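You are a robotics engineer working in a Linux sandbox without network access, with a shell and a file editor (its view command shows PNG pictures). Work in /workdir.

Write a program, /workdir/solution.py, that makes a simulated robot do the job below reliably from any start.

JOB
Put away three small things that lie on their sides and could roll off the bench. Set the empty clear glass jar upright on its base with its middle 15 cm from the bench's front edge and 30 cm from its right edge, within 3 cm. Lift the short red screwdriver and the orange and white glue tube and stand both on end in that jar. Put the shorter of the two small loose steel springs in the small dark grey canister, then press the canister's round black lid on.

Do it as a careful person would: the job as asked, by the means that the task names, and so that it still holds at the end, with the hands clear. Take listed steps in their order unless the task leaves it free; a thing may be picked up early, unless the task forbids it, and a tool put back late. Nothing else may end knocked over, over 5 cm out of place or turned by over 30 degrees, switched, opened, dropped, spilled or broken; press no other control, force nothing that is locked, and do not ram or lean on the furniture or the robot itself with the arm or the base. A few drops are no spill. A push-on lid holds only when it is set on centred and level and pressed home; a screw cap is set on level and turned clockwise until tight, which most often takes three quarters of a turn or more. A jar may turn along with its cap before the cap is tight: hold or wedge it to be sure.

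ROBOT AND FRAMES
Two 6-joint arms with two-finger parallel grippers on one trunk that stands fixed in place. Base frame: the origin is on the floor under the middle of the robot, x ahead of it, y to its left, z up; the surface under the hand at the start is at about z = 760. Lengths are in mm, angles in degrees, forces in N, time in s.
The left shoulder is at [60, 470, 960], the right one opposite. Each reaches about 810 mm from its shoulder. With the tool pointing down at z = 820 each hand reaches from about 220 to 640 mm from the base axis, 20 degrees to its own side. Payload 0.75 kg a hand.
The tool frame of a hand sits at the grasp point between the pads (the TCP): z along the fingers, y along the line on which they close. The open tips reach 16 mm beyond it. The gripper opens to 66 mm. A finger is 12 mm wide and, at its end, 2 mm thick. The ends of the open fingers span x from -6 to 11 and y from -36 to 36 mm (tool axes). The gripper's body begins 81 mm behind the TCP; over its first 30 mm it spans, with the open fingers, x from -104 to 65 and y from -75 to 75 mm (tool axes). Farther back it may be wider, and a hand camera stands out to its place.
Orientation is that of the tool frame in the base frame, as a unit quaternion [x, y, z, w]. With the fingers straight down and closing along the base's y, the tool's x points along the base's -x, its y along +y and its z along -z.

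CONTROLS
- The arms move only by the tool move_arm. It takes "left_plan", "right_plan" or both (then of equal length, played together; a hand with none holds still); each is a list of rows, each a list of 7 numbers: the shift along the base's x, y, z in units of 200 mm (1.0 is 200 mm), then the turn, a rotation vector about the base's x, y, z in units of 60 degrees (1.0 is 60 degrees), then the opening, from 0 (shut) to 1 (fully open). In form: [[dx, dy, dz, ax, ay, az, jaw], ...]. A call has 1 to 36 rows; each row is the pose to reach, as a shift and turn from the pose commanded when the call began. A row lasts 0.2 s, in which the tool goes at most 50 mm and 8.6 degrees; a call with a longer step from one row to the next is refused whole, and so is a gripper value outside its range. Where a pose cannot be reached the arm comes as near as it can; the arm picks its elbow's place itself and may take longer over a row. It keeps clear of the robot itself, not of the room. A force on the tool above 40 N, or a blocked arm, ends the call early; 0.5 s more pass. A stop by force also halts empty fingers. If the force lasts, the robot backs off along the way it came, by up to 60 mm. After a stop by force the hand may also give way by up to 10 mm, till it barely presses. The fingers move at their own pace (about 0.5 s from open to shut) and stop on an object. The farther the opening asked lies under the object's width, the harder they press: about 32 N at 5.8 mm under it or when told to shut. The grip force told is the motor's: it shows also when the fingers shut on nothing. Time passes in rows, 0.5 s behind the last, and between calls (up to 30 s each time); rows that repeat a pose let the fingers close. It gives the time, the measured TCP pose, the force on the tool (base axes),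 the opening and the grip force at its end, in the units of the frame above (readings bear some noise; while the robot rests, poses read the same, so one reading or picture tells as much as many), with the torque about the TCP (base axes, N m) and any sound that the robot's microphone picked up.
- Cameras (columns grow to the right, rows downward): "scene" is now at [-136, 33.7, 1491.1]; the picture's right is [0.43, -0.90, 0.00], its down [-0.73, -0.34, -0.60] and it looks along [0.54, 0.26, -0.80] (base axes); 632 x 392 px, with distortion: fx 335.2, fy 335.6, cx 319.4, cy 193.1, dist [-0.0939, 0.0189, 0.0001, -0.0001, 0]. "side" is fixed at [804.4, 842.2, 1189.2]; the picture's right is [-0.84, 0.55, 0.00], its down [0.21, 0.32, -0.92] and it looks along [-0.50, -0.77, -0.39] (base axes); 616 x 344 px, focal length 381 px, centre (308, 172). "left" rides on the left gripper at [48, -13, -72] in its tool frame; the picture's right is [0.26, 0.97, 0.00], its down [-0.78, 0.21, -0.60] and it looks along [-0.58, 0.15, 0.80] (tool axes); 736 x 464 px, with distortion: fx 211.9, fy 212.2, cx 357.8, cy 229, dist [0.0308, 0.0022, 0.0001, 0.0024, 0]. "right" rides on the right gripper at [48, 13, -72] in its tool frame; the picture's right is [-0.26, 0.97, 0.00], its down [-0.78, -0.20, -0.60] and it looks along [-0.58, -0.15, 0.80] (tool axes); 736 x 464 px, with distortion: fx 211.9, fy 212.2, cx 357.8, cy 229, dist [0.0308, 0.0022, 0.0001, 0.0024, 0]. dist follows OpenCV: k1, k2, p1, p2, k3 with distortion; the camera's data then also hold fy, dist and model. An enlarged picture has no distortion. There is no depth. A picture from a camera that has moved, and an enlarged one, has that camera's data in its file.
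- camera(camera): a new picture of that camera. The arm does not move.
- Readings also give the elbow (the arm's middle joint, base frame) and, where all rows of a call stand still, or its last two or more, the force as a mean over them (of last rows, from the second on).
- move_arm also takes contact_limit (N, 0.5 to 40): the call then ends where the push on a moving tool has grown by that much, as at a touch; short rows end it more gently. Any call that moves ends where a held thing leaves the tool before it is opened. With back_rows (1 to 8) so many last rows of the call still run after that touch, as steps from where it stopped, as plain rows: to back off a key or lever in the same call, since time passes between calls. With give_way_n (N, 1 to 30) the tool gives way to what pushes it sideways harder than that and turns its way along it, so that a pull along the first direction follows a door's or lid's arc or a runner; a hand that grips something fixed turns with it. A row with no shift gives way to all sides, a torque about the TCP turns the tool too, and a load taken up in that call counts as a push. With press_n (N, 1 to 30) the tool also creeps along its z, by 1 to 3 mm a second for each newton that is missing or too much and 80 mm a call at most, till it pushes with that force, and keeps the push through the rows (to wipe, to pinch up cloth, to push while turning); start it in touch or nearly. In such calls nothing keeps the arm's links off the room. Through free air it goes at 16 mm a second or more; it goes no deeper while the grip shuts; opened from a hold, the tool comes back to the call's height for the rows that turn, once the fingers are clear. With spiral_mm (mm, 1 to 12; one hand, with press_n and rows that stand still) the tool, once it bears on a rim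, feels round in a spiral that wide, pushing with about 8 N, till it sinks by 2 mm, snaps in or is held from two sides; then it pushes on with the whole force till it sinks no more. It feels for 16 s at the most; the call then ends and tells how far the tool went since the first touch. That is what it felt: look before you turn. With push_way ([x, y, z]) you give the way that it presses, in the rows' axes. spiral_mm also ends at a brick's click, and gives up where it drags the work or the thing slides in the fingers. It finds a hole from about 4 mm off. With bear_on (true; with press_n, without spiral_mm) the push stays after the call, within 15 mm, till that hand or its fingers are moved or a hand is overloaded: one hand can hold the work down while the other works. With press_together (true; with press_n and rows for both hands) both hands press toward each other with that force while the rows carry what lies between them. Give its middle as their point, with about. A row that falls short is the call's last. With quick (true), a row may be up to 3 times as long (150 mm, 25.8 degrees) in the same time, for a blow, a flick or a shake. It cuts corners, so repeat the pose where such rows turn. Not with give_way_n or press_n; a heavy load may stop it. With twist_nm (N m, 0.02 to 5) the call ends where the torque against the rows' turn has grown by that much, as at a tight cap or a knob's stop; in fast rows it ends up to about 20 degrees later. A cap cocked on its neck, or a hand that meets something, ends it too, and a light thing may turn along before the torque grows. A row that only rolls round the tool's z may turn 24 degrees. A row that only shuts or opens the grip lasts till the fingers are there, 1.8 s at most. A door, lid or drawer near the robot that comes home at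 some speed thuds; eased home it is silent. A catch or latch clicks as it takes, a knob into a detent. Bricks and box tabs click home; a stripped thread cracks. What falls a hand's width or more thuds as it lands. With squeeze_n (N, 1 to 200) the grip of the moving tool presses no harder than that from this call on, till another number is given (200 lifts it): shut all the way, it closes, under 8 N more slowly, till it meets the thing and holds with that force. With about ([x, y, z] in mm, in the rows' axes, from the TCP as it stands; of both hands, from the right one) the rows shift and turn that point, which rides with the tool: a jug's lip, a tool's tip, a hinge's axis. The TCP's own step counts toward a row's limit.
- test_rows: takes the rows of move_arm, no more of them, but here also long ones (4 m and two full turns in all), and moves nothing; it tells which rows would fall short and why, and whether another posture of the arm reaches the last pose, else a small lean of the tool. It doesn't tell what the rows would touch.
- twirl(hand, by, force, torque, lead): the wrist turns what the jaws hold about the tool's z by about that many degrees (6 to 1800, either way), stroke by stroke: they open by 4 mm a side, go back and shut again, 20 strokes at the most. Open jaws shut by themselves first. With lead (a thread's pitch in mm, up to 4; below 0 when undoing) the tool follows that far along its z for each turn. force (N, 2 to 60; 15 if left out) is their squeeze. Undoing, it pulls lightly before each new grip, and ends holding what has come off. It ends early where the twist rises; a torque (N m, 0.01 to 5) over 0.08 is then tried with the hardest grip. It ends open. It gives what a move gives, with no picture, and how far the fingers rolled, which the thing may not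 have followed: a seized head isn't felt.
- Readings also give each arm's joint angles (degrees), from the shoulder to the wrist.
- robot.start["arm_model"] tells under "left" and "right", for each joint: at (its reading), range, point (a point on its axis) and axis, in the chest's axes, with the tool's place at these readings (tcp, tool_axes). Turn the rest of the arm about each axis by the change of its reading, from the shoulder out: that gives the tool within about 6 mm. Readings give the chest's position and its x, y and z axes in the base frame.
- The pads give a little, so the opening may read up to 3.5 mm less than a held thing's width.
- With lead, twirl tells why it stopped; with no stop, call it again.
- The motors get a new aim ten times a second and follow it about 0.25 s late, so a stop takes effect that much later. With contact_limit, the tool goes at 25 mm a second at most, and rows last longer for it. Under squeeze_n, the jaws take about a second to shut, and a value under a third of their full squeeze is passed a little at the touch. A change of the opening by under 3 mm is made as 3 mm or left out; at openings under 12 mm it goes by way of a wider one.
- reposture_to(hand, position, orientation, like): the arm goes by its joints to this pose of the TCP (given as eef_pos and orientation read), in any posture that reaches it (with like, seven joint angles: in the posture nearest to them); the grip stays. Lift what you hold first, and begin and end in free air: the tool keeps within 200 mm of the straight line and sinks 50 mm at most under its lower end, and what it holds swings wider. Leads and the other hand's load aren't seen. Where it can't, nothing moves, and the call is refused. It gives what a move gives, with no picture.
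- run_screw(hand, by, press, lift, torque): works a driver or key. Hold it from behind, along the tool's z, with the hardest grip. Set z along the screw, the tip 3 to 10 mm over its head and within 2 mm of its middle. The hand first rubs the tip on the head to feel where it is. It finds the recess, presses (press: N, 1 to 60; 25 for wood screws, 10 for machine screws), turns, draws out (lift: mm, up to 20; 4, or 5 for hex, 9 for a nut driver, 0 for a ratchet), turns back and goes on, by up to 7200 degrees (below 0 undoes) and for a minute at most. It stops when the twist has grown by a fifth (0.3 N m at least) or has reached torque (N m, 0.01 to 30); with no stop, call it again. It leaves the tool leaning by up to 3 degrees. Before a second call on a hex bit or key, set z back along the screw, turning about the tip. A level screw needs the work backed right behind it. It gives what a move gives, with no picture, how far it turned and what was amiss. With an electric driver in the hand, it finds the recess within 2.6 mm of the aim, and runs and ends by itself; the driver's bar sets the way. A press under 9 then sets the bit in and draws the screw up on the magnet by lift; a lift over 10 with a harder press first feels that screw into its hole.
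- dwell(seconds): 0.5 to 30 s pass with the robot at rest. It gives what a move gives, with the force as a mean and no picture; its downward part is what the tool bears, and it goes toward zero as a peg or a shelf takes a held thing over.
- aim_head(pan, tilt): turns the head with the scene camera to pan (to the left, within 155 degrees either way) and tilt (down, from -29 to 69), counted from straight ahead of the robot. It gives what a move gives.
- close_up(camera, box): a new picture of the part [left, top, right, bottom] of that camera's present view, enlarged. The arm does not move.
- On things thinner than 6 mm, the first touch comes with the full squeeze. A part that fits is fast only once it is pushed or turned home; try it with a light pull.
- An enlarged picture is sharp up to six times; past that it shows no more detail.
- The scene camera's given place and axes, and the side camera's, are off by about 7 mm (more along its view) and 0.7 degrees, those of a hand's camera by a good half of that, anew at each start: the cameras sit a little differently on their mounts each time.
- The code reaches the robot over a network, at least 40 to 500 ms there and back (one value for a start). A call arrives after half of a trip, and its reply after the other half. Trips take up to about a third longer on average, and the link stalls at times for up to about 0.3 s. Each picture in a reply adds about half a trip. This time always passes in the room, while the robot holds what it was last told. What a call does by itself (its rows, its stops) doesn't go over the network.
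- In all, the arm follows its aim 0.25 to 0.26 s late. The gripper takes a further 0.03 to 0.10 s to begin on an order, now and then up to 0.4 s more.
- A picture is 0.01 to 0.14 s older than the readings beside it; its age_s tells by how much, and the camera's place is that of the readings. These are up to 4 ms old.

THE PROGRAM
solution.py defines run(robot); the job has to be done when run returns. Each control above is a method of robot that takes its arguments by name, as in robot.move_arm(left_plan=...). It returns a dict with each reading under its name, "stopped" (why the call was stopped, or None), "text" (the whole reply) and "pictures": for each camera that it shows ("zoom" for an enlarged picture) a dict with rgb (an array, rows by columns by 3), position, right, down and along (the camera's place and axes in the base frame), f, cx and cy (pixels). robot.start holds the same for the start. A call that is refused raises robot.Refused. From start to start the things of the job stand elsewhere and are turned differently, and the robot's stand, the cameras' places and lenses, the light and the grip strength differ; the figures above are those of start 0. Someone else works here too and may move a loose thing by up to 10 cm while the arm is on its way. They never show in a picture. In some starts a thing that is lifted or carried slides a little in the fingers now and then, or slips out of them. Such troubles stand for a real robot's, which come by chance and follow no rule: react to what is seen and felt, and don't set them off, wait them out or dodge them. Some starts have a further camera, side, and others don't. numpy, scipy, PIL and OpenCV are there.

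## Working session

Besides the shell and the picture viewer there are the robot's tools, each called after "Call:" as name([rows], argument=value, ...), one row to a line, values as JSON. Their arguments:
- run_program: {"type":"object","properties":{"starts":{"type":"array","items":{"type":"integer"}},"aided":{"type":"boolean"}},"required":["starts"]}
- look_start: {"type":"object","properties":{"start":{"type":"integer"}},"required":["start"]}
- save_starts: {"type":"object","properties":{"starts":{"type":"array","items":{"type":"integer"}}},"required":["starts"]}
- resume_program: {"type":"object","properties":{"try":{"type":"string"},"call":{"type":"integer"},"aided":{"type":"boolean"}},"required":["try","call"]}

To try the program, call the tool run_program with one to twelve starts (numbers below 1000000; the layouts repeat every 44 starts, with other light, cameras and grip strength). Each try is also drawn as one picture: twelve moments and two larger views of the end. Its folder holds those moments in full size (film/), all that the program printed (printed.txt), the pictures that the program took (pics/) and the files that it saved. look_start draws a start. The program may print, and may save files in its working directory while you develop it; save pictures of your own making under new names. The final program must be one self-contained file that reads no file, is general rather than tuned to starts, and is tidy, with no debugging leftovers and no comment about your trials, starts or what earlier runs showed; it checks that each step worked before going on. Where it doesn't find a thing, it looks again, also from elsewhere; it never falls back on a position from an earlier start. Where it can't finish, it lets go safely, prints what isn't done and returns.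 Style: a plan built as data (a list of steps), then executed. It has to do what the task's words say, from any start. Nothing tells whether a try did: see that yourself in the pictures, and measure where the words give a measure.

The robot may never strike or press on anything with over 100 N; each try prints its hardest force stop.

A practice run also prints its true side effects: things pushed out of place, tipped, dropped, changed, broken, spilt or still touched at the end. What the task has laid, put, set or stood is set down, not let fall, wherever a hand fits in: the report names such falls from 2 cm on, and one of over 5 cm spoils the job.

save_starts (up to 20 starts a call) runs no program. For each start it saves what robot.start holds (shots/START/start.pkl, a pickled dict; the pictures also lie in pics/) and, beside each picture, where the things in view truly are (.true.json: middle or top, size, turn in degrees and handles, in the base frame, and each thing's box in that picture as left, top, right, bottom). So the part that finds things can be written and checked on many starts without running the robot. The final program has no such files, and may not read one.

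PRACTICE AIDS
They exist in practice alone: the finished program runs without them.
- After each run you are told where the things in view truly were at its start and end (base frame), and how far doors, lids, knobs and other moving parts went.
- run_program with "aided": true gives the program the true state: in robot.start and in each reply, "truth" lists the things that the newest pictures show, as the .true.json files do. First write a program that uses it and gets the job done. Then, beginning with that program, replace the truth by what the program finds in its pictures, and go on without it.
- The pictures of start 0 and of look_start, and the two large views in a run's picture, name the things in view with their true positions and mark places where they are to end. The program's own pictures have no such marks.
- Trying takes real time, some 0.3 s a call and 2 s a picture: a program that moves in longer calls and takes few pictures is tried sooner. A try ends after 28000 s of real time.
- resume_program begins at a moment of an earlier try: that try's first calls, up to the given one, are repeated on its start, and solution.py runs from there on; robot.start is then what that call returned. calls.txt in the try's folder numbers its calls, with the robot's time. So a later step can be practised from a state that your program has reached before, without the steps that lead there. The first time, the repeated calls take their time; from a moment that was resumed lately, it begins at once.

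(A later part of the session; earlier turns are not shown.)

```bash
cd /workdir && cat src/d_vision.py src/e_bench.py
```

```text
# ---------------------------------------------------------------- finding things

# A tint turns a picture (and its pixels per mm) into an image in which a thing is bright.

def darkness(rgb, scale=None):
    return -2 * np.log(rgb.mean(-1, dtype=np.float32) + 12)


def haze(rgb, scale):
    """Darkness, scaled up for the faint edges of glass."""
    return 4 * darkness(rgb)


def greyness(rgb, scale):
    """Mid grey, as bare steel looks from afar in a picture with a white bench."""
    low, high = np.float32(rgb.min(-1)), np.float32(rgb.max(-1))
    return np.clip(np.minimum(195 - high, low - 30) / 50, 0, 1) * (low > 0.7 * high)


def redness(rgb, scale):
    r, g, b = np.moveaxis(np.float32(rgb), -1, 0)
    return np.clip((r - np.maximum(g, b) - np.abs(g - b)) / (r + 15) * 3.5 - 0.5, 0, 1)


def orangeness(rgb, scale):
    r, g, b = np.moveaxis(np.float32(rgb), -1, 0)
    return np.clip(np.minimum(r - g, 2 * (g - b)) / (r + 15) * 4.5 - 0.5, 0, 1)


def coils(rgb, scale):
    """Patches that are ribbed as finely as a spring."""
    blur = lambda image, mm: cv2.GaussianBlur(image, None, mm * scale)
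    ripple = np.abs(blur(darkness(rgb), 0.14) - blur(darkness(rgb), 0.4))
    energy = blur(np.minimum(ripple, 0.12), 0.5)
    disc = cv2.getStructuringElement(cv2.MORPH_ELLIPSE, (int(2 * scale) * 2 + 1,) * 2)
    return 12 * cv2.morphologyEx(energy, cv2.MORPH_OPEN, disc)


FLANK, RIM, SEAM, MOUTH = range(4)


def flank(*profile):
    """Edges along both sides of a profile of (distance along the axis, radius)."""
    along, radius = np.array(profile, float).T
    s = np.linspace(along[0], along[-1], int(min(np.ptp(along) / 3, 12)) + 3)[1:-1]
    slope = np.interp(s + 0.5, along, radius) - np.interp(s - 0.5, along, radius)
    return [(FLANK, a, np.interp(a, along, radius), side, -b, 1)
            for a, b in zip(s, slope) for side in (-1, 1)]


def circle_edge(kind, s, radius, outward=0, count=12):
    """Edges round a circle: a body's end (RIM), a change of paint (SEAM) or an opening (MOUTH)."""
    return [(kind, s, radius, 2 * np.pi * (k + 0.5) / count, outward, kind != SEAM)
            for k in range(count)]


def drum(low, high, radius, count, kind=RIM):
    return (flank((low, radius), (high, radius)) + circle_edge(kind, low, radius, -1, count)
            + circle_edge(kind, high, radius, 1, count))


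class Thing:
    """A body of revolution whose edges show in a tint. Its axis starts at the end to go down.

    level: the height at which it is sought from above. sure: the least match that confirms it.
    lying: height of its middle and rise of its axis, if it rests on its side. faint: the contrast
    beyond which an edge is not its own. afar: its tint from far off. twin: a look-alike.
    """

    def __init__(self, name, tint, profile, edges, level, sure,
                 lying=None, faint=np.inf, afar=None, twin=None):
        self.name, self.tint, self.edges = name, tint, np.array(edges, float)
        self.profile = np.array(profile, float)
        self.length, self.radius = self.profile.max(0)
        self.extent = np.hypot(self.length / 2, self.radius)
        self.level, self.sure, self.lying, self.faint = level, sure, lying, faint
        self.afar, self.twin = afar, twin
        self.middle = self.axis = self.vessel = None
        self.known, self.base, self.misses = False, TABLE, 0

    def at(self, s):
        return self.middle + self.axis * (s - self.length / 2)

    @property
    def frame(self):
        return pose(rot(UP * np.radians(heading_of(self.axis) if self.lying else 0)), self.middle)

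    def rim_points(self):
        """Points on the surface, for telling how near it comes to others."""
        across = unit(np.cross(self.axis, [0.1, 0.7, 0.7]))
        ring = np.array([rot(self.axis * a) @ across for a in np.arange(12) * np.pi / 6])
        return np.concatenate([self.at(s) + ring * self.width(s) / 2
                               for s in np.linspace(0, self.length, 4)])

    def distance(self, points):
        """Roughly from points to the thing's surface."""
        along = (points - self.middle) @ self.axis
        across = np.linalg.norm(points - self.middle - along[:, None] * self.axis, axis=1)
        return np.hypot(np.maximum(np.abs(along) - self.length / 2, 0),
                        np.maximum(across - self.width(along + self.length / 2) / 2, 0))

    def width(self, s):
        return 2 * np.interp(s, *self.profile.T)

    def grip_width(self, s):
        """The width between pads whose middles are at s."""
        return self.width(s + np.linspace(-6, 6, 5)).max()

    def resting(self, x, y, heading):
        """Middles and axes of the thing at rest on the bench."""
        x, y, heading = np.broadcast_arrays(x, y, heading)
        height, rise = self.lying or (self.length / 2, np.pi / 2)
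        axis = np.stack([np.cos(heading) * np.cos(rise), np.sin(heading) * np.cos(rise),
                         np.full(x.shape, np.sin(rise))], -1)
        return np.stack([x, y, np.full(x.shape, self.base + height)], -1), axis

    def worth(self, contrast):
        """How well a step in the tint speaks for an edge of this thing."""
        return contrast / (np.abs(contrast) + 0.4) / (1 + (contrast / self.faint) ** 4)

    def outline(self, middles, axes, eye):
        """For each pose: edge points as seen from the eye, their normals, and which ones show."""
        kind, s, radius, angle, axial, radial = self.edges.T
        axes = axes[:, None]
        centres = middles[:, None] + (s - self.length / 2)[:, None] * axes
        along = ((eye - centres) * axes).sum(-1)
        toward = eye - centres - along[..., None] * axes
        across = np.linalg.norm(toward, axis=-1) + 1e-6
        grazing = (radius - axial * along) / across
        angle = np.where(kind == FLANK, angle * np.arccos(np.clip(grazing, -1, 1)), angle)
        toward /= across[..., None]
        out = np.cos(angle)[..., None] * toward + np.sin(angle)[..., None] * np.cross(axes, toward)
        facing_eye = np.cos(angle) * across - radius
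        shows = np.select([kind == FLANK, kind == RIM, kind == SEAM],
                          [np.abs(grazing) < 1, (facing_eye > 0) != (axial * along > 0),
                           facing_eye > 0.3 * np.hypot(along, across)], True)
        return centres + radius[:, None] * out, axial[:, None] * axes + radial[:, None] * out, shows


def match(thing, parts, middles, axes, reach):
    """Mean contrast across the thing's edges, for each pose, over (view, tint, edges in sight)."""
    total, weight = 0, 0.1 * len(thing.edges)
    for view, image, in_sight in parts:
        points, normals, shows = thing.outline(middles, axes, view.place)
        both = points + np.array([-reach, reach])[:, None, None, None] * normals
        inside, outside = view.sample(image, both)
        total = total + (thing.worth(inside - outside) * shows * in_sight).sum(1)
        weight = weight + (shows * in_sight).sum(1)
    return total / weight


def fit(thing, views, place, steps, spreads, reaches, scan=0):
    """Climb from zeros to the numbers whose pose, place(numbers), matches the views best.

    Edges are sought within each reach (mm) in turn; numbers beyond their spreads cost a little.
    The first move may go up to scan steps along the first two numbers.
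    """
    numbers = np.zeros(len(steps))
    middle = place(numbers[None])[0][0]
    crops = [view.crop(middle, thing.extent + 20) for view in views]
    crops = [(view, thing.tint(view.rgb, view.scale(middle))) for view in crops if view is not None]
    if not crops:
        return numbers, 0.0
    near = [m for m in itertools.product((0, -1, 1), repeat=len(numbers)) if np.count_nonzero(m) <= 2]
    far = [m + near[0][2:] for m in itertools.product(range(-scan, scan + 1), repeat=2)]
    for reach in reaches:
        parts = []
        for view, image in crops:
            points = thing.outline(*place(numbers[None]), view.place)[0][0]
            pixels = reach * view.scale(middle)
            parts.append((view, cv2.GaussianBlur(image, None, max(0.6 * pixels, 0.5)),
                          view.shows(points, pixels)))
        for size in (reach, reach / 2.5):
            for _ in range(8):
                trials, far = numbers + size * steps * np.array(near + far), []
                scores = (match(thing, parts, *place(trials), reach)
                          - 0.01 * np.log1p((trials / spreads) ** 2).sum(1))
                numbers = trials[scores.argmax()]
                if scores.argmax() == 0:
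                    break
    return numbers, scores.max()


def fit_closely(thing, views, place, steps, spreads):
    """Middle, axis and match from enlarged pictures, for a thing near its guess or farther off."""
    fits = [fit(thing, views, place, steps, spreads, reaches, scan) for reaches, scan in (
        ((1.5, 0.8, 0.45), 0), ((0.9, 0.45), 8), ((4.0, 2.0, 0.9, 0.45), 0))]
    numbers, score = max(fits, key=lambda found: found[1])
    middles, axes = place(numbers[None])
    return middles[0], axes[0], score


def best_views(views, point, count):
    """The views that show a point most closely and steeply."""
    worth = [view.sees(point[None])[0] * view.scale(point) * unit(view.place - point)[2]
             for view in views]
    return [views[k] for k in np.argsort(worth)[::-1][:count] if worth[k] > 0]


def top_view(views, grid):
    """Colours of a level grid: the median over the views, of which steep ones count most."""
    colours, weights = [], []
    for view in views:
        steep = unit(view.place - grid)[..., 2]
        weight = view.sees(grid) * (steep > 0.5) * steep ** 4 * np.minimum(view.scale(grid), 1.5) ** 2
        colours.append(view.sample(view.rgb, grid))
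        weights.append(np.float32(weight))
    colours, weights = np.array(colours), np.array(weights)
    order = np.argsort(colours.sum(-1, dtype=np.uint16), 0)
    running = np.cumsum(np.take_along_axis(weights, order, 0), 0)
    median = np.take_along_axis(order, (running < 0.55 * running[-1]).sum(0)[None], 0)
    return np.take_along_axis(colours, median[..., None], 0)[0], running[-1] > 0


def guesses(thing, views, x_range, y_range, count, step=1.5):
    """Likely (x, y, heading) of a thing at rest, from a top view."""
    grid = plane_grid(x_range, y_range, TABLE + thing.level, step)
    colours, seen = top_view(views, grid)
    pad = int(thing.length / step) + 20
    image = np.pad(cv2.GaussianBlur(thing.tint(colours, 1 / step), None, 0.8), pad, 'edge')
    rows, columns = seen.shape
    best, turned = np.full(seen.shape, -1.0), np.zeros(seen.shape)
    for heading in np.radians(np.arange(0, 360, 10) if thing.lying else [0]):
        middle, axis = thing.resting(np.zeros(1), 0, heading)
        points, normals, shows = (a[0] for a in thing.outline(middle, axis, np.array([1, 1, 1e5])))
        ends = (points[:, :2] + np.array([-2, 2])[:, None, None] * normals[:, :2])[:, shows]
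        score = np.zeros(seen.shape, np.float32)
        for (x0, y0), (x1, y1) in zip(*(np.round(ends / step).astype(int) + pad)):
            score += thing.worth(image[y0:y0 + rows, x0:x0 + columns] - image[y1:y1 + rows, x1:x1 + columns])
        score /= shows.sum()
        turned[score > best] = heading
        best = np.maximum(best, score)
    peaks = np.argwhere(seen & (best == ndimage.maximum_filter(best, 11)))
    peaks = peaks[np.argsort(-best[tuple(peaks.T)])[:count]]
    return [(*grid[r, c, :2], turned[r, c]) for r, c in peaks]


def at_rest(thing, x, y, heading):
    """The place, steps and spreads for fitting a resting thing near a guess."""
    def place(numbers):
        return thing.resting(x + numbers[:, 0], y + numbers[:, 1], heading + numbers[:, 2:].sum(1))

    count = 3 if thing.lying else 2
    return place, np.array([1, 1, 2.5 / thing.length])[:count], np.array([20, 20, 1])[:count]


def fit_resting(thing, views, middle, axis):
    return fit_closely(thing, views, *at_rest(thing, *middle[:2], np.radians(heading_of(axis))))


def fit_on_end(thing, views, floor, foot):
    """Middle, axis and match of a thing that stands near foot or leans on a vessel's floor."""
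    def leaning(start, turn):
        def place(numbers):
            axes = Rotation.from_rotvec(np.c_[numbers[:, 2:], np.zeros(len(numbers))] + turn).apply(UP)
            lift = thing.radius * np.linalg.norm(axes[:, :2], axis=1)
            feet = start + np.c_[numbers[:, :2], lift]
            return feet + axes * thing.length / 2, axes
        return place

    steps, spreads = np.r_[1, 1, [2.5 / thing.length] * 2], np.array([15, 15, 0.4, 0.4])
    places = [leaning(np.r_[foot[:2], floor[2]], np.zeros(3))]
    places += [leaning(floor - 14 * flat(heading), 0.6 * flat(heading + 90)) for heading in range(0, 360, 45)]
    rough = [fit(thing, views, place, steps, spreads, (4.0, 2.0))[1] for place in places]
    return max((fit_closely(thing, views, places[k], steps, spreads) for k in {0, np.argmax(rough)}),
               key=lambda found: found[2])


def glint(view, canister):
    """How strongly bright metal shows deep inside the dark canister."""
    grid = plane_grid((-13, 13), (-13, 13), 0, 0.2)
    points = canister.at(canister.length) + grid
    lower = points + (points - view.place) * 18 / (view.place[2] - points[..., 2:])
    deep = ((np.linalg.norm(grid, axis=-1) < 12) & view.sees(points)
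            & (np.linalg.norm((lower - canister.middle)[..., :2], axis=-1) < 13))
    image = view.sample(darkness(view.rgb), points)
    ripple = cv2.GaussianBlur(image, None, 8) - cv2.GaussianBlur(image, None, 1.5)
    return np.percentile(ripple[deep], 98) if deep.sum() > 2000 else 0.0


def search(thing, views, x_range, y_range, count=20):
    """Fitted (middle, axis, match) for the likely places of a thing, the best first."""
    thing = copy.copy(thing)
    thing.tint = thing.afar or thing.tint
    fits = []
    for x, y, heading in guesses(thing, views, x_range, y_range, count):
        place, *rest = at_rest(thing, x, y, heading)
        nearest = best_views(views, np.array([x, y, TABLE + thing.level]), 8)
        numbers, score = fit(thing, nearest, place, *rest, (2.5, 1.2))
        fits.append((*(item[0] for item in place(numbers[None])), score))
    fits.sort(key=lambda found: -found[2])
    return [found for k, found in enumerate(fits)
            if all(np.linalg.norm(found[0] - better[0]) > 12 for better in fits[:k])]


HANDLE = [(0, 7), (2, 9.6), (6, 12), (12, 13.3), (16, 13.4), (24, 12.6), (32, 10.8), (40, 8.8),
          (47, 8.1), (54, 8.8), (59, 9.6), (62, 9)]


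def spring_of(name, length, twin=None):
    return Thing(name, coils, [(0, 4.3), (length, 4.3)], drum(0, length, 4, 24),
                 level=4, sure=0.23, lying=(4.3, 0), afar=greyness, twin=twin)


def things():
    return {
        'jar': Thing('glass jar', haze, [(0, 31), (65, 31)], drum(0, 65, 31, 32),
                     level=3, sure=0.3, faint=4),
        'canister': Thing('canister', darkness, [(0, 15.5), (49, 15.5)],
                          drum(0, 48.5, 15.5, 12) + circle_edge(MOUTH, 48.5, 14.2, count=36),
                          level=49, sure=0.3),
        'lid': Thing('canister lid', darkness, [(0, 17.7), (7, 17.7)], drum(0, 6.7, 17.3, 36),
                     level=5, sure=0.3),
        'screwdriver': Thing('screwdriver', redness, HANDLE + [(62.5, 2.7), (86, 2.7), (94, 0.5)],
                             flank(*HANDLE) + circle_edge(RIM, 0, 7, -1)
                             + circle_edge(RIM, 62, 9, 1), level=11, sure=0.22, lying=(10.2, -0.1)),
        'tube': Thing('glue tube', orangeness,
                      [(0, 4.9), (15, 4.9), (20, 7.5), (53, 7.5), (57.3, 1.5)],
                      drum(0, 15, 4.9, 8) + drum(22.3, 31.3, 7.5, 10, SEAM)
                      + drum(34.8, 40.8, 7.5, 10, SEAM) + drum(48, 52.8, 7.5, 10, SEAM),
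                      level=10, sure=0.3, lying=(7.5, 0)),
        'spring': spring_of('short spring', 26.5, spring_of('long spring', 42))}


# ---------------------------------------------------------------- the bench

def find_corner(views):
    """Pose of the bench's front right corner; x runs to the back, y to the left."""
    grid = plane_grid((60, 560), (-420, 260), TABLE, 2)
    light = -cv2.GaussianBlur(darkness(top_view(views, grid)[0]), None, 0.8)
    found = []
    for heading in np.arange(-15, 15.1, 0.5):
        turn = rot(UP * np.radians(heading))
        cells = (grid @ turn.T - grid[0, 0]) / 2
        image = ndimage.map_coordinates(light, [cells[..., 1], cells[..., 0]], order=1, mode='nearest')
        front = np.gradient(image, axis=1)[160:280, :160].mean(0)
        column = front.argmax()
        right = np.gradient(image, axis=0)[:200, column + 8:column + 70].mean(1)
        found.append((front.max() + right.max(), min(front.max(), right.max()),
                      pose(turn, turn @ grid[right.argmax(), column])))
    _, weaker, corner = max(found, key=lambda item: item[0])
    if weaker < 0.1:
        raise Trouble("the bench's edges were not found")
    return corner


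def taken_or_bare(view):
    """Per pixel: 0 where hidden, 1 on the bare bench or its green mat, 2 on anything else."""
    r, g, b = np.moveaxis(np.float32(view.rgb), -1, 0)
    low, high = view.rgb.min(-1), view.rgb.max(-1)
    bare = (low > 125) & (low > 0.8 * high) | (g > 1.3 * np.maximum(r, b)) & (g > 70)
    bare = cv2.morphologyEx(np.uint8(bare), cv2.MORPH_OPEN, np.ones((3, 3), np.uint8))
    return np.uint8(view.free > 0) * (2 - bare)


class Bench:
    """The bench's place, and the distance from any point to its walls and the clutter on it."""
    CELL = 5
    DEPTH, WIDTH = 570, 800
    SIDE_WALL = (183, 255)  # how far behind the front edge it begins, and its height

    def __init__(self, views):
        self.corner = find_corner(views)
        self.grid = plane_grid((100, 920), (-400, 720), TABLE, self.CELL)
        self.heights = np.zeros(self.grid.shape[:2])
        marks = [taken_or_bare(view) for view in views]
        for height in range(5, 111, self.CELL):
            bare = taken = 0
            for view, mark in zip(views, marks):
                found = view.sample(mark, self.grid + UP * height, smooth=False)
                behind = self.grid + (self.grid - view.place) * height / (view.place[2] - TABLE - height)
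                bare = bare + (found == 1)
                taken = taken + ((found == 2) & self.holds(behind))
            self.heights[(bare <= 0.06 * taken) & (taken >= 8)] = height + 3
        back, left, _ = np.moveaxis(apply(inverse(self.corner), self.grid), -1, 0)
        begins, height = self.SIDE_WALL
        self.heights[(back > begins) & (left < 2) & (left > -24)] = height
        self.heights[back > self.DEPTH + 15] = height
        self.field = None

    def at(self, back, left, height=0.0):
        return apply(self.corner, [back, left, height])

    def holds(self, points):
        back, left, _ = np.moveaxis(apply(inverse(self.corner), points), -1, 0)
        return (back > 0) & (back < self.DEPTH) & (left > 0) & (left < self.WIDTH)

    def forget(self, point, radius):
        """Take a thing that is tracked by itself out of the clutter."""
        near = np.linalg.norm((self.grid - point)[..., :2], axis=-1) < radius
        self.heights[near & (self.heights < 80)] = 0
        self.field = None

    def distance(self, points):
        if self.field is None:
            empty = np.arange(0.5, 70) * self.CELL > self.heights[..., None]
            self.field = (ndimage.distance_transform_edt(empty) - 0.5) * self.CELL
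        cells = (points - self.grid[0, 0]) / self.CELL - [0, 0, 0.5]
        return ndimage.map_coordinates(self.field, cells.T[[1, 0, 2]], order=1, mode='nearest')
```

```bash
cd /workdir && cat src/c_calib.py; cat build.py; cat devwrap.py 2>/dev/null || ls
```

```text
# ---------------------------------------------------------------- calibration

TOUCH_NOISE = 0.4


def below(u, v):
    """Directions of a stereographic map of everything under a camera."""
    r2 = u * u + v * v
    return np.stack([2 * u, 2 * v, r2 - 1], -1) / (1 + r2)[..., None]


def landmarks(view):
    """Distinct spots of a view: their rays (camera axes) and their upright SIFT descriptions."""
    step = 0.5 / view.focal[0]
    u, v = np.meshgrid(*[np.arange(-0.9, 0.9, 0.01)] * 2)
    seen = view.sees(view.place + 1000 * below(u, v))
    u, v = np.meshgrid(np.arange(u[seen].min(), u[seen].max(), step),
                       np.arange(v[seen].min(), v[seen].max(), step))
    points = view.place + 1000 * below(u, v)
    grey = view.sample(cv2.cvtColor(view.rgb, cv2.COLOR_RGB2GRAY), points)
    usable = cv2.erode(np.uint8(view.sees(points)), np.ones((7, 7), np.uint8))
    sift = cv2.SIFT_create(contrastThreshold=0.015)
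    spots = {}
    for spot in sift.detect(grey, usable):
        if spot.size < 14:
            spot.angle = 0
            spots[round(spot.pt[0]), round(spot.pt[1]), round(spot.size)] = spot
    spots, looks = sift.compute(grey, sorted(spots.values(), key=lambda s: -s.response)[:1200])
    if looks is None:
        return np.zeros((0, 3)), np.zeros((0, 128), np.float32)
    at = (np.array([spot.pt for spot in spots]) - 0.25) * step + [u[0, 0], v[0, 0]]
    return below(*at.T) @ view.pose[:3, :3], np.sqrt(looks / looks.sum(1, keepdims=True))


def link_landmarks(views, found, slack):
    """Lists of (view, landmark) that show the same spot; slack is the angle that a ray may miss."""
    pairs = []
    for i, j in itertools.combinations(range(len(views)), 2):
        (rays_a, looks_a), (rays_b, looks_b) = found[i], found[j]
        if min(len(rays_a), len(rays_b)) < 20 or np.allclose(views[i].place, views[j].place):
            continue
        a, b = (np.float32(rays @ view.pose[:3, :3].T)
                for rays, view in ((rays_a, views[i]), (rays_b, views[j])))
        base = np.float32(unit(views[j].place - views[i].place))
        across = unit(np.cross(base, a)).astype(np.float32) @ b.T
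        fits = ((np.abs(across) < slack) & (a @ b.T > 0.75)
                & ((a @ base)[:, None] - (b @ base)[None] > -slack))
        alike = np.where(fits, looks_a @ looks_b.T, 0)
        rows, best = np.arange(len(alike)), alike.argmax(1)
        first, mutual = alike[rows, best], alike.argmax(0)[best] == rows
        alike[rows, best] = 0
        good = mutual & (first > 0.92) & (1 - first < 0.55 * (1 - alike.max(1)))
        rows, best = rows[good], best[good]
        if len(rows) < 12:
            continue
        if slack > 0.05:
            u, v = rays_a[rows], rays_b[best]
            _, agree = cv2.findEssentialMat(u[:, :2] / u[:, 2:], v[:, :2] / v[:, 2:], np.eye(3),
                                            cv2.RANSAC, 0.99, 0.003, 300)
            if agree is None or agree.sum() < 11:
                continue
            rows, best = rows[agree.ravel() > 0], best[agree.ravel() > 0]
        pairs += [(-first[x], (i, x), (j, y)) for x, y in zip(rows, best)]
    tracks = {}
    for _, one, other in sorted(pairs):
        a, b = (tracks.setdefault(key, dict([key])) for key in (one, other))
        if not a.keys() & b.keys():
            a.update(b)
            tracks.update({key: a for key in b.items()})
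    return [list(t.items()) for t in {id(t): t for t in tracks.values()}.values() if len(t) >= 3]


def adjust(body, views, found, slack, touches=()):
    """Fit joint offsets, camera mounts and landmark places to all pictures at once.

    Touches are (arm, joints, read pose) of shut fingers resting on the bench.
    Returns how many well-fitting landmarks each view shows.
    """
    tracks = link_landmarks(views, found, slack)
    if len(tracks) < 50:
        return np.zeros(len(views), int)
    which = np.array([i for track in tracks for i, _ in track])
    spot = np.array([k for k, track in enumerate(tracks) for _ in track])
    rays = np.array([found[i][0][x] for track in tracks for i, x in track])
    firsts = np.flatnonzero(np.diff(spot, prepend=-1))
    poses = np.array([view.pose for view in views])[which]
    seen = np.einsum('nij,nj->ni', poses[:, :3, :3], rays)
    range_ = np.minimum((poses[:, 2, 3] - TABLE - 20) / np.maximum(-seen[:, 2], 0.1), 1500)
    places = (np.add.reduceat(poses[:, :3, 3] + seen * range_[:, None], firsts)
              / np.bincount(spot)[:, None])
    slot = {'left': 0, 'right': 14, 'scene': 20}
    spread = np.r_[np.tile(np.r_[[0.03, 0.02, 0.02, 0.05, 0.05, 0.05], [0.002] * 2,
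                                 [0.006] * 3, [3.5] * 3], 2), [0.012] * 3, [8.0] * 3]
    noise = np.array([0.4 / min(view.focal[0], 500) for view in views])[which]
    noise = noise * np.array([0.6 if view.camera == 'scene' else 1 for view in views])[which]
    left, right = body.arms.values()
    numbers = np.r_[left.offsets, body.mounts['left'], right.offsets, body.mounts['right'],
                    body.mounts['scene']]
    for turn in range(20):
        for name, at in slot.items():
            body.mounts[name] = numbers[at + 8:at + 14].copy()
            if name in body.arms:
                body.arms[name].offsets = numbers[at:at + 8].copy()
        effect = np.zeros((len(views), 6, 34))
        for i, view in enumerate(views):
            body.locate(view)
            at = slot[view.camera]
            effect[i, :3, at + 8:at + 11] = effect[i, 3:, at + 11:at + 14] = view.pose[:3, :3]
            if view.joints is not None:
                arm = body.arms[view.camera]
                terms = arm.error_terms(view.joints)
                axes, points, _ = arm.chain(view.joints + terms @ arm.offsets)
                effect[i, :, at:at + 8] = np.r_[axes.T, np.cross(axes, view.place - points).T] @ terms
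        poses = np.array([view.pose for view in views])[which]
        sight = places[spot] - poses[:, :3, 3]
        length = np.linalg.norm(sight, axis=1)
        sight /= length[:, None]
        seen = np.einsum('nij,nj->ni', poses[:, :3, :3], rays)
        miss = np.linalg.norm(sight - seen, axis=1)
        scale = np.maximum(noise, 0.3 * slack * 0.7 ** turn)
        weight = 1 / np.hypot(scale, miss)
        by_place = (np.eye(3) - sight[:, :, None] * sight[:, None]) * (weight / length)[:, None, None]
        by_number = np.concatenate([skew(seen) * weight[:, None, None], -by_place], 2) @ effect[which]
        residual = (sight - seen) * weight[:, None]
        own = np.linalg.inv(np.add.reduceat(by_place @ by_place, firsts) + 1e-7 * np.eye(3))
        cross = np.add.reduceat(by_place @ by_number, firsts)
        pull = np.add.reduceat(by_place @ residual[:, :, None], firsts)
        rows, mixed = by_number.reshape(-1, 34), cross.reshape(-1, 34)
        normal = rows.T @ rows - mixed.T @ (own @ cross).reshape(-1, 34) + np.diag(spread ** -2)
        slope = rows.T @ residual.ravel() - mixed.T @ (own @ pull).ravel() + numbers / spread ** 2
        for arm, joints, told in touches:
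            tip = min(apply(arm.correction(joints) @ told, fingers(0)[0]), key=lambda point: point[2])
            axes, points, _ = arm.chain(joints)
            row, at = np.zeros(34), slot[arm.name]
            row[at:at + 8] = np.cross(axes, tip - points)[:, 2] @ arm.error_terms(joints)
            normal += np.outer(row, row) / TOUCH_NOISE ** 2
            slope += row * (tip[2] - TABLE) / TOUCH_NOISE ** 2
        step = -np.linalg.solve(normal, slope)
        numbers += step
        move = (own @ (pull + cross @ step[:, None]))[:, :, 0]
        places -= move / np.maximum(1, 3 * np.linalg.norm(move, axis=1) / length[firsts])[:, None]
    fits = miss < 2.5 * noise
    sure = np.add.reduceat(fits.astype(int), firsts) >= 3
    return np.bincount(which[fits & sure[spot]], minlength=len(views))


PARK = {'left': pose(facing(0), [330, 500, 1060]), 'right': pose(facing(20), [300, -380, 1060])}
# Places high over the bench, each with the (heading, pitch, spin) from which a hand looks round.
SURVEY = {
    'left': [((400, 470, 1080), [(0, 0, 0), (90, 10, 0), (-80, 15, 10)]),
             ((520, 400, 1010), [(-100, 5, 0), (0, 25, 70), (70, 20, 0), (-10, -5, 0)]),
             ((400, 300, 1090), [(-30, 15, -70), (60, 20, 0), (-110, 20, -40)]),
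             ((470, 200, 1030), [(-120, 20, -90), (-30, 25, 60), (30, 15, -40)]),
             ((330, 160, 1060), [(-50, 0, 0), (-130, 25, -90), (20, 25, 20)]),
             ((380, 70, 980), [(-50, 15, -90), (-50, 15, 70)])],
    'right': [((290, -130, 1070), [(50, 0, 0), (120, 20, 60), (-10, 20, -20)]),
              ((410, -70, 1020), [(50, 15, 90), (120, 25, 0), (-10, 15, 0), (50, 10, -80)]),
              ((320, 0, 1060), [(60, 15, 0), (130, 30, 70), (0, 30, -50)]),
              ((420, 90, 1050), [(60, 40, 0)]),
              ((300, 60, 970), [(70, 20, 0), (70, 20, 90), (60, 20, -80)]),
              ((330, -60, 950), [(40, -10, 0), (60, 0, -70)])]}


def survey(body):
    """Pictures of the bench from the head and from the empty hands in many postures."""
    body.look('scene')
    views = [body.zoom('scene', np.array([x, y, TABLE]), 170) for x, y in ((420, 0), (500, 380))]
    for name, arm in body.arms.items():
        if arm.load:
            continue
        for place, turns in SURVEY[name]:
            for turn in turns:
                target = pose(facing(*turn), place)
                if arm.posture(target) is not None:
                    body.go(arm, target)
                    views.append(body.look(name))
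        body.go(arm, PARK[name])
    return views


def calibrate(body, views):
    """Calibrate arms and cameras from pictures alone; returns the pictures' landmarks."""
    found = [landmarks(view) for view in views]
    for slack in (0.2, 0.008):
        counts = adjust(body, views, found, slack)
    for name in body.arms:
        if sum(count >= 15 for view, count in zip(views, counts) if view.camera == name) < 8:
            raise Trouble(f'the {name} arm could not be calibrated')
    return found
import glob,pickle,sys,re
s=''.join(open(f).read() for f in sorted(glob.glob('/workdir/src/*.py')))
if sys.argv[1:]==['final']:
    s=''.join(l for l in s.splitlines(True) if not l.rstrip().endswith('#dev'))
else:
    s+=''.join(open(f).read() for f in sys.argv[1:])+open('/workdir/devwrap.py').read()+'_CAL={}\n'
open('/workdir/solution.py','w').write(s); compile(s,'s','exec')

import pickle as _pk, traceback as _tb, time as _time
np.set_printoptions(precision=1,suppress=True,linewidth=200)
class _Rec:
    def __init__(s,r): s._r=r; s.start=r.start; s.Refused=r.Refused; s._log=[]; s.truth={}; s._see(r.start); s.notes=[]
    def _see(s,rep):
        for t in rep.get('truth') or []: s.truth[t['name']]=t
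    def __getattr__(s,n):
        def f(**k):
            rep=getattr(s._r,n)(**k); s._see(rep); keep={a:b for a,b in rep.items() if a not in('text','pictures')}
            if 'heard' in rep.get('text','') or rep.get('stopped'): keep['text']=rep['text']
            keep['pictures']={c:{**p,'rgb':cv2.imencode('.png',p['rgb'])[1]} for c,p in rep.get('pictures',{}).items()}
            s._log.append((n,k,keep)); return rep
        return f
_run=run; _BODY=[]; _init=Body.__init__
def _init2(s,r): _init(s,r); _BODY.append(s)
Body.__init__=_init2
def _key(st): return str((st['left_eef_pos'],st['left_joint angles'],round(st['pictures']['scene']['f'],1)))
def _numbers(b): L,R=b.arms.values(); return np.r_[L.offsets,b.mounts['left'],R.offsets,b.mounts['right'],b.mounts['scene']]
def cached(body):
    x=_CAL.get(_key(body.robot.start))
    if x is None: return False
    x=np.array(x)
    for name,at in {'left':0,'right':14,'scene':20}.items():
        body.mounts[name]=x[at+8:at+14].copy()
        if name in body.arms: body.arms[name].offsets=x[at:at+8].copy()
    return True
def run(robot):
    r=_Rec(robot); t=_time.time()
    try: _run(r)
    finally:
        _pk.dump((robot.start,r._log),open('log.pkl','wb')); print('real s',round(_time.time()-t))
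        if _BODY: _pk.dump((_key(robot.start),_numbers(_BODY[0]).tolist(),r.notes),open('cal.pkl','wb'))
_NAMES={'screwdriver':'short screwdriver'}
def _true(s,thing):
    t=s.body.robot.truth.get(_NAMES.get(thing.name,thing.name))
    return t and f"{np.array(t['centre']).round(1).tolist()} tilt {t.get('tilt')}"
def _off(s,thing,m,a):
    t=s.body.robot.truth.get(_NAMES.get(thing.name,thing.name))
    return t and f"{(m-t['centre']).round(1).tolist()} tilt {np.degrees(np.arccos(min(abs(a[2]),1))):.0f}/{t.get('tilt')}"
def _note(s,*a):
    r=s.body.robot
    if len(a)>4 and isinstance(a[-3],Thing):
        views,thing,m,ax=a[-4:]; a=a[:-4]; ims=[]
        for v in views:
            im=np.ascontiguousarray(np.where(v.free[...,None]>0,v.rgb,v.rgb//2+[0,0,40]).astype(np.uint8)[...,::-1]); P,_,sh=thing.outline(m[None],ax[None],v.place)
            for p,ok in zip(v.project(P[0][sh[0]]),v.sees(P[0][sh[0]])): cv2.circle(im,tuple(np.int32(np.clip(p,-9000,9000)*8).tolist()),16,(0,255,255) if ok else (255,0,255),-1,cv2.LINE_AA,3)
            cv2.imwrite(f'fit_{len(r._log):03d}_{v.camera}.jpg',im)
    line=f'{len(r._log)} '+' '.join(str(x) for x in a if not (isinstance(x,tuple) and any(isinstance(y,np.ndarray) for y in x))).replace('np.float64','')
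    r.notes.append(line); open('notes.txt','a').write(line+'\n')
Hands.note=_note; Hands.true=_true; Hands.off=_off
def _angles(s,t):
    y=t[:3,1]; h=heading_of(y)-90; f=flat(h)
    return f"h{(h+180)%360-180:.0f} p{np.degrees(np.arctan2(t[:3,2]@f,-t[2,2])):.0f} r{np.degrees(np.arcsin(y[2])):.0f}"
Hands.angles=_angles
```

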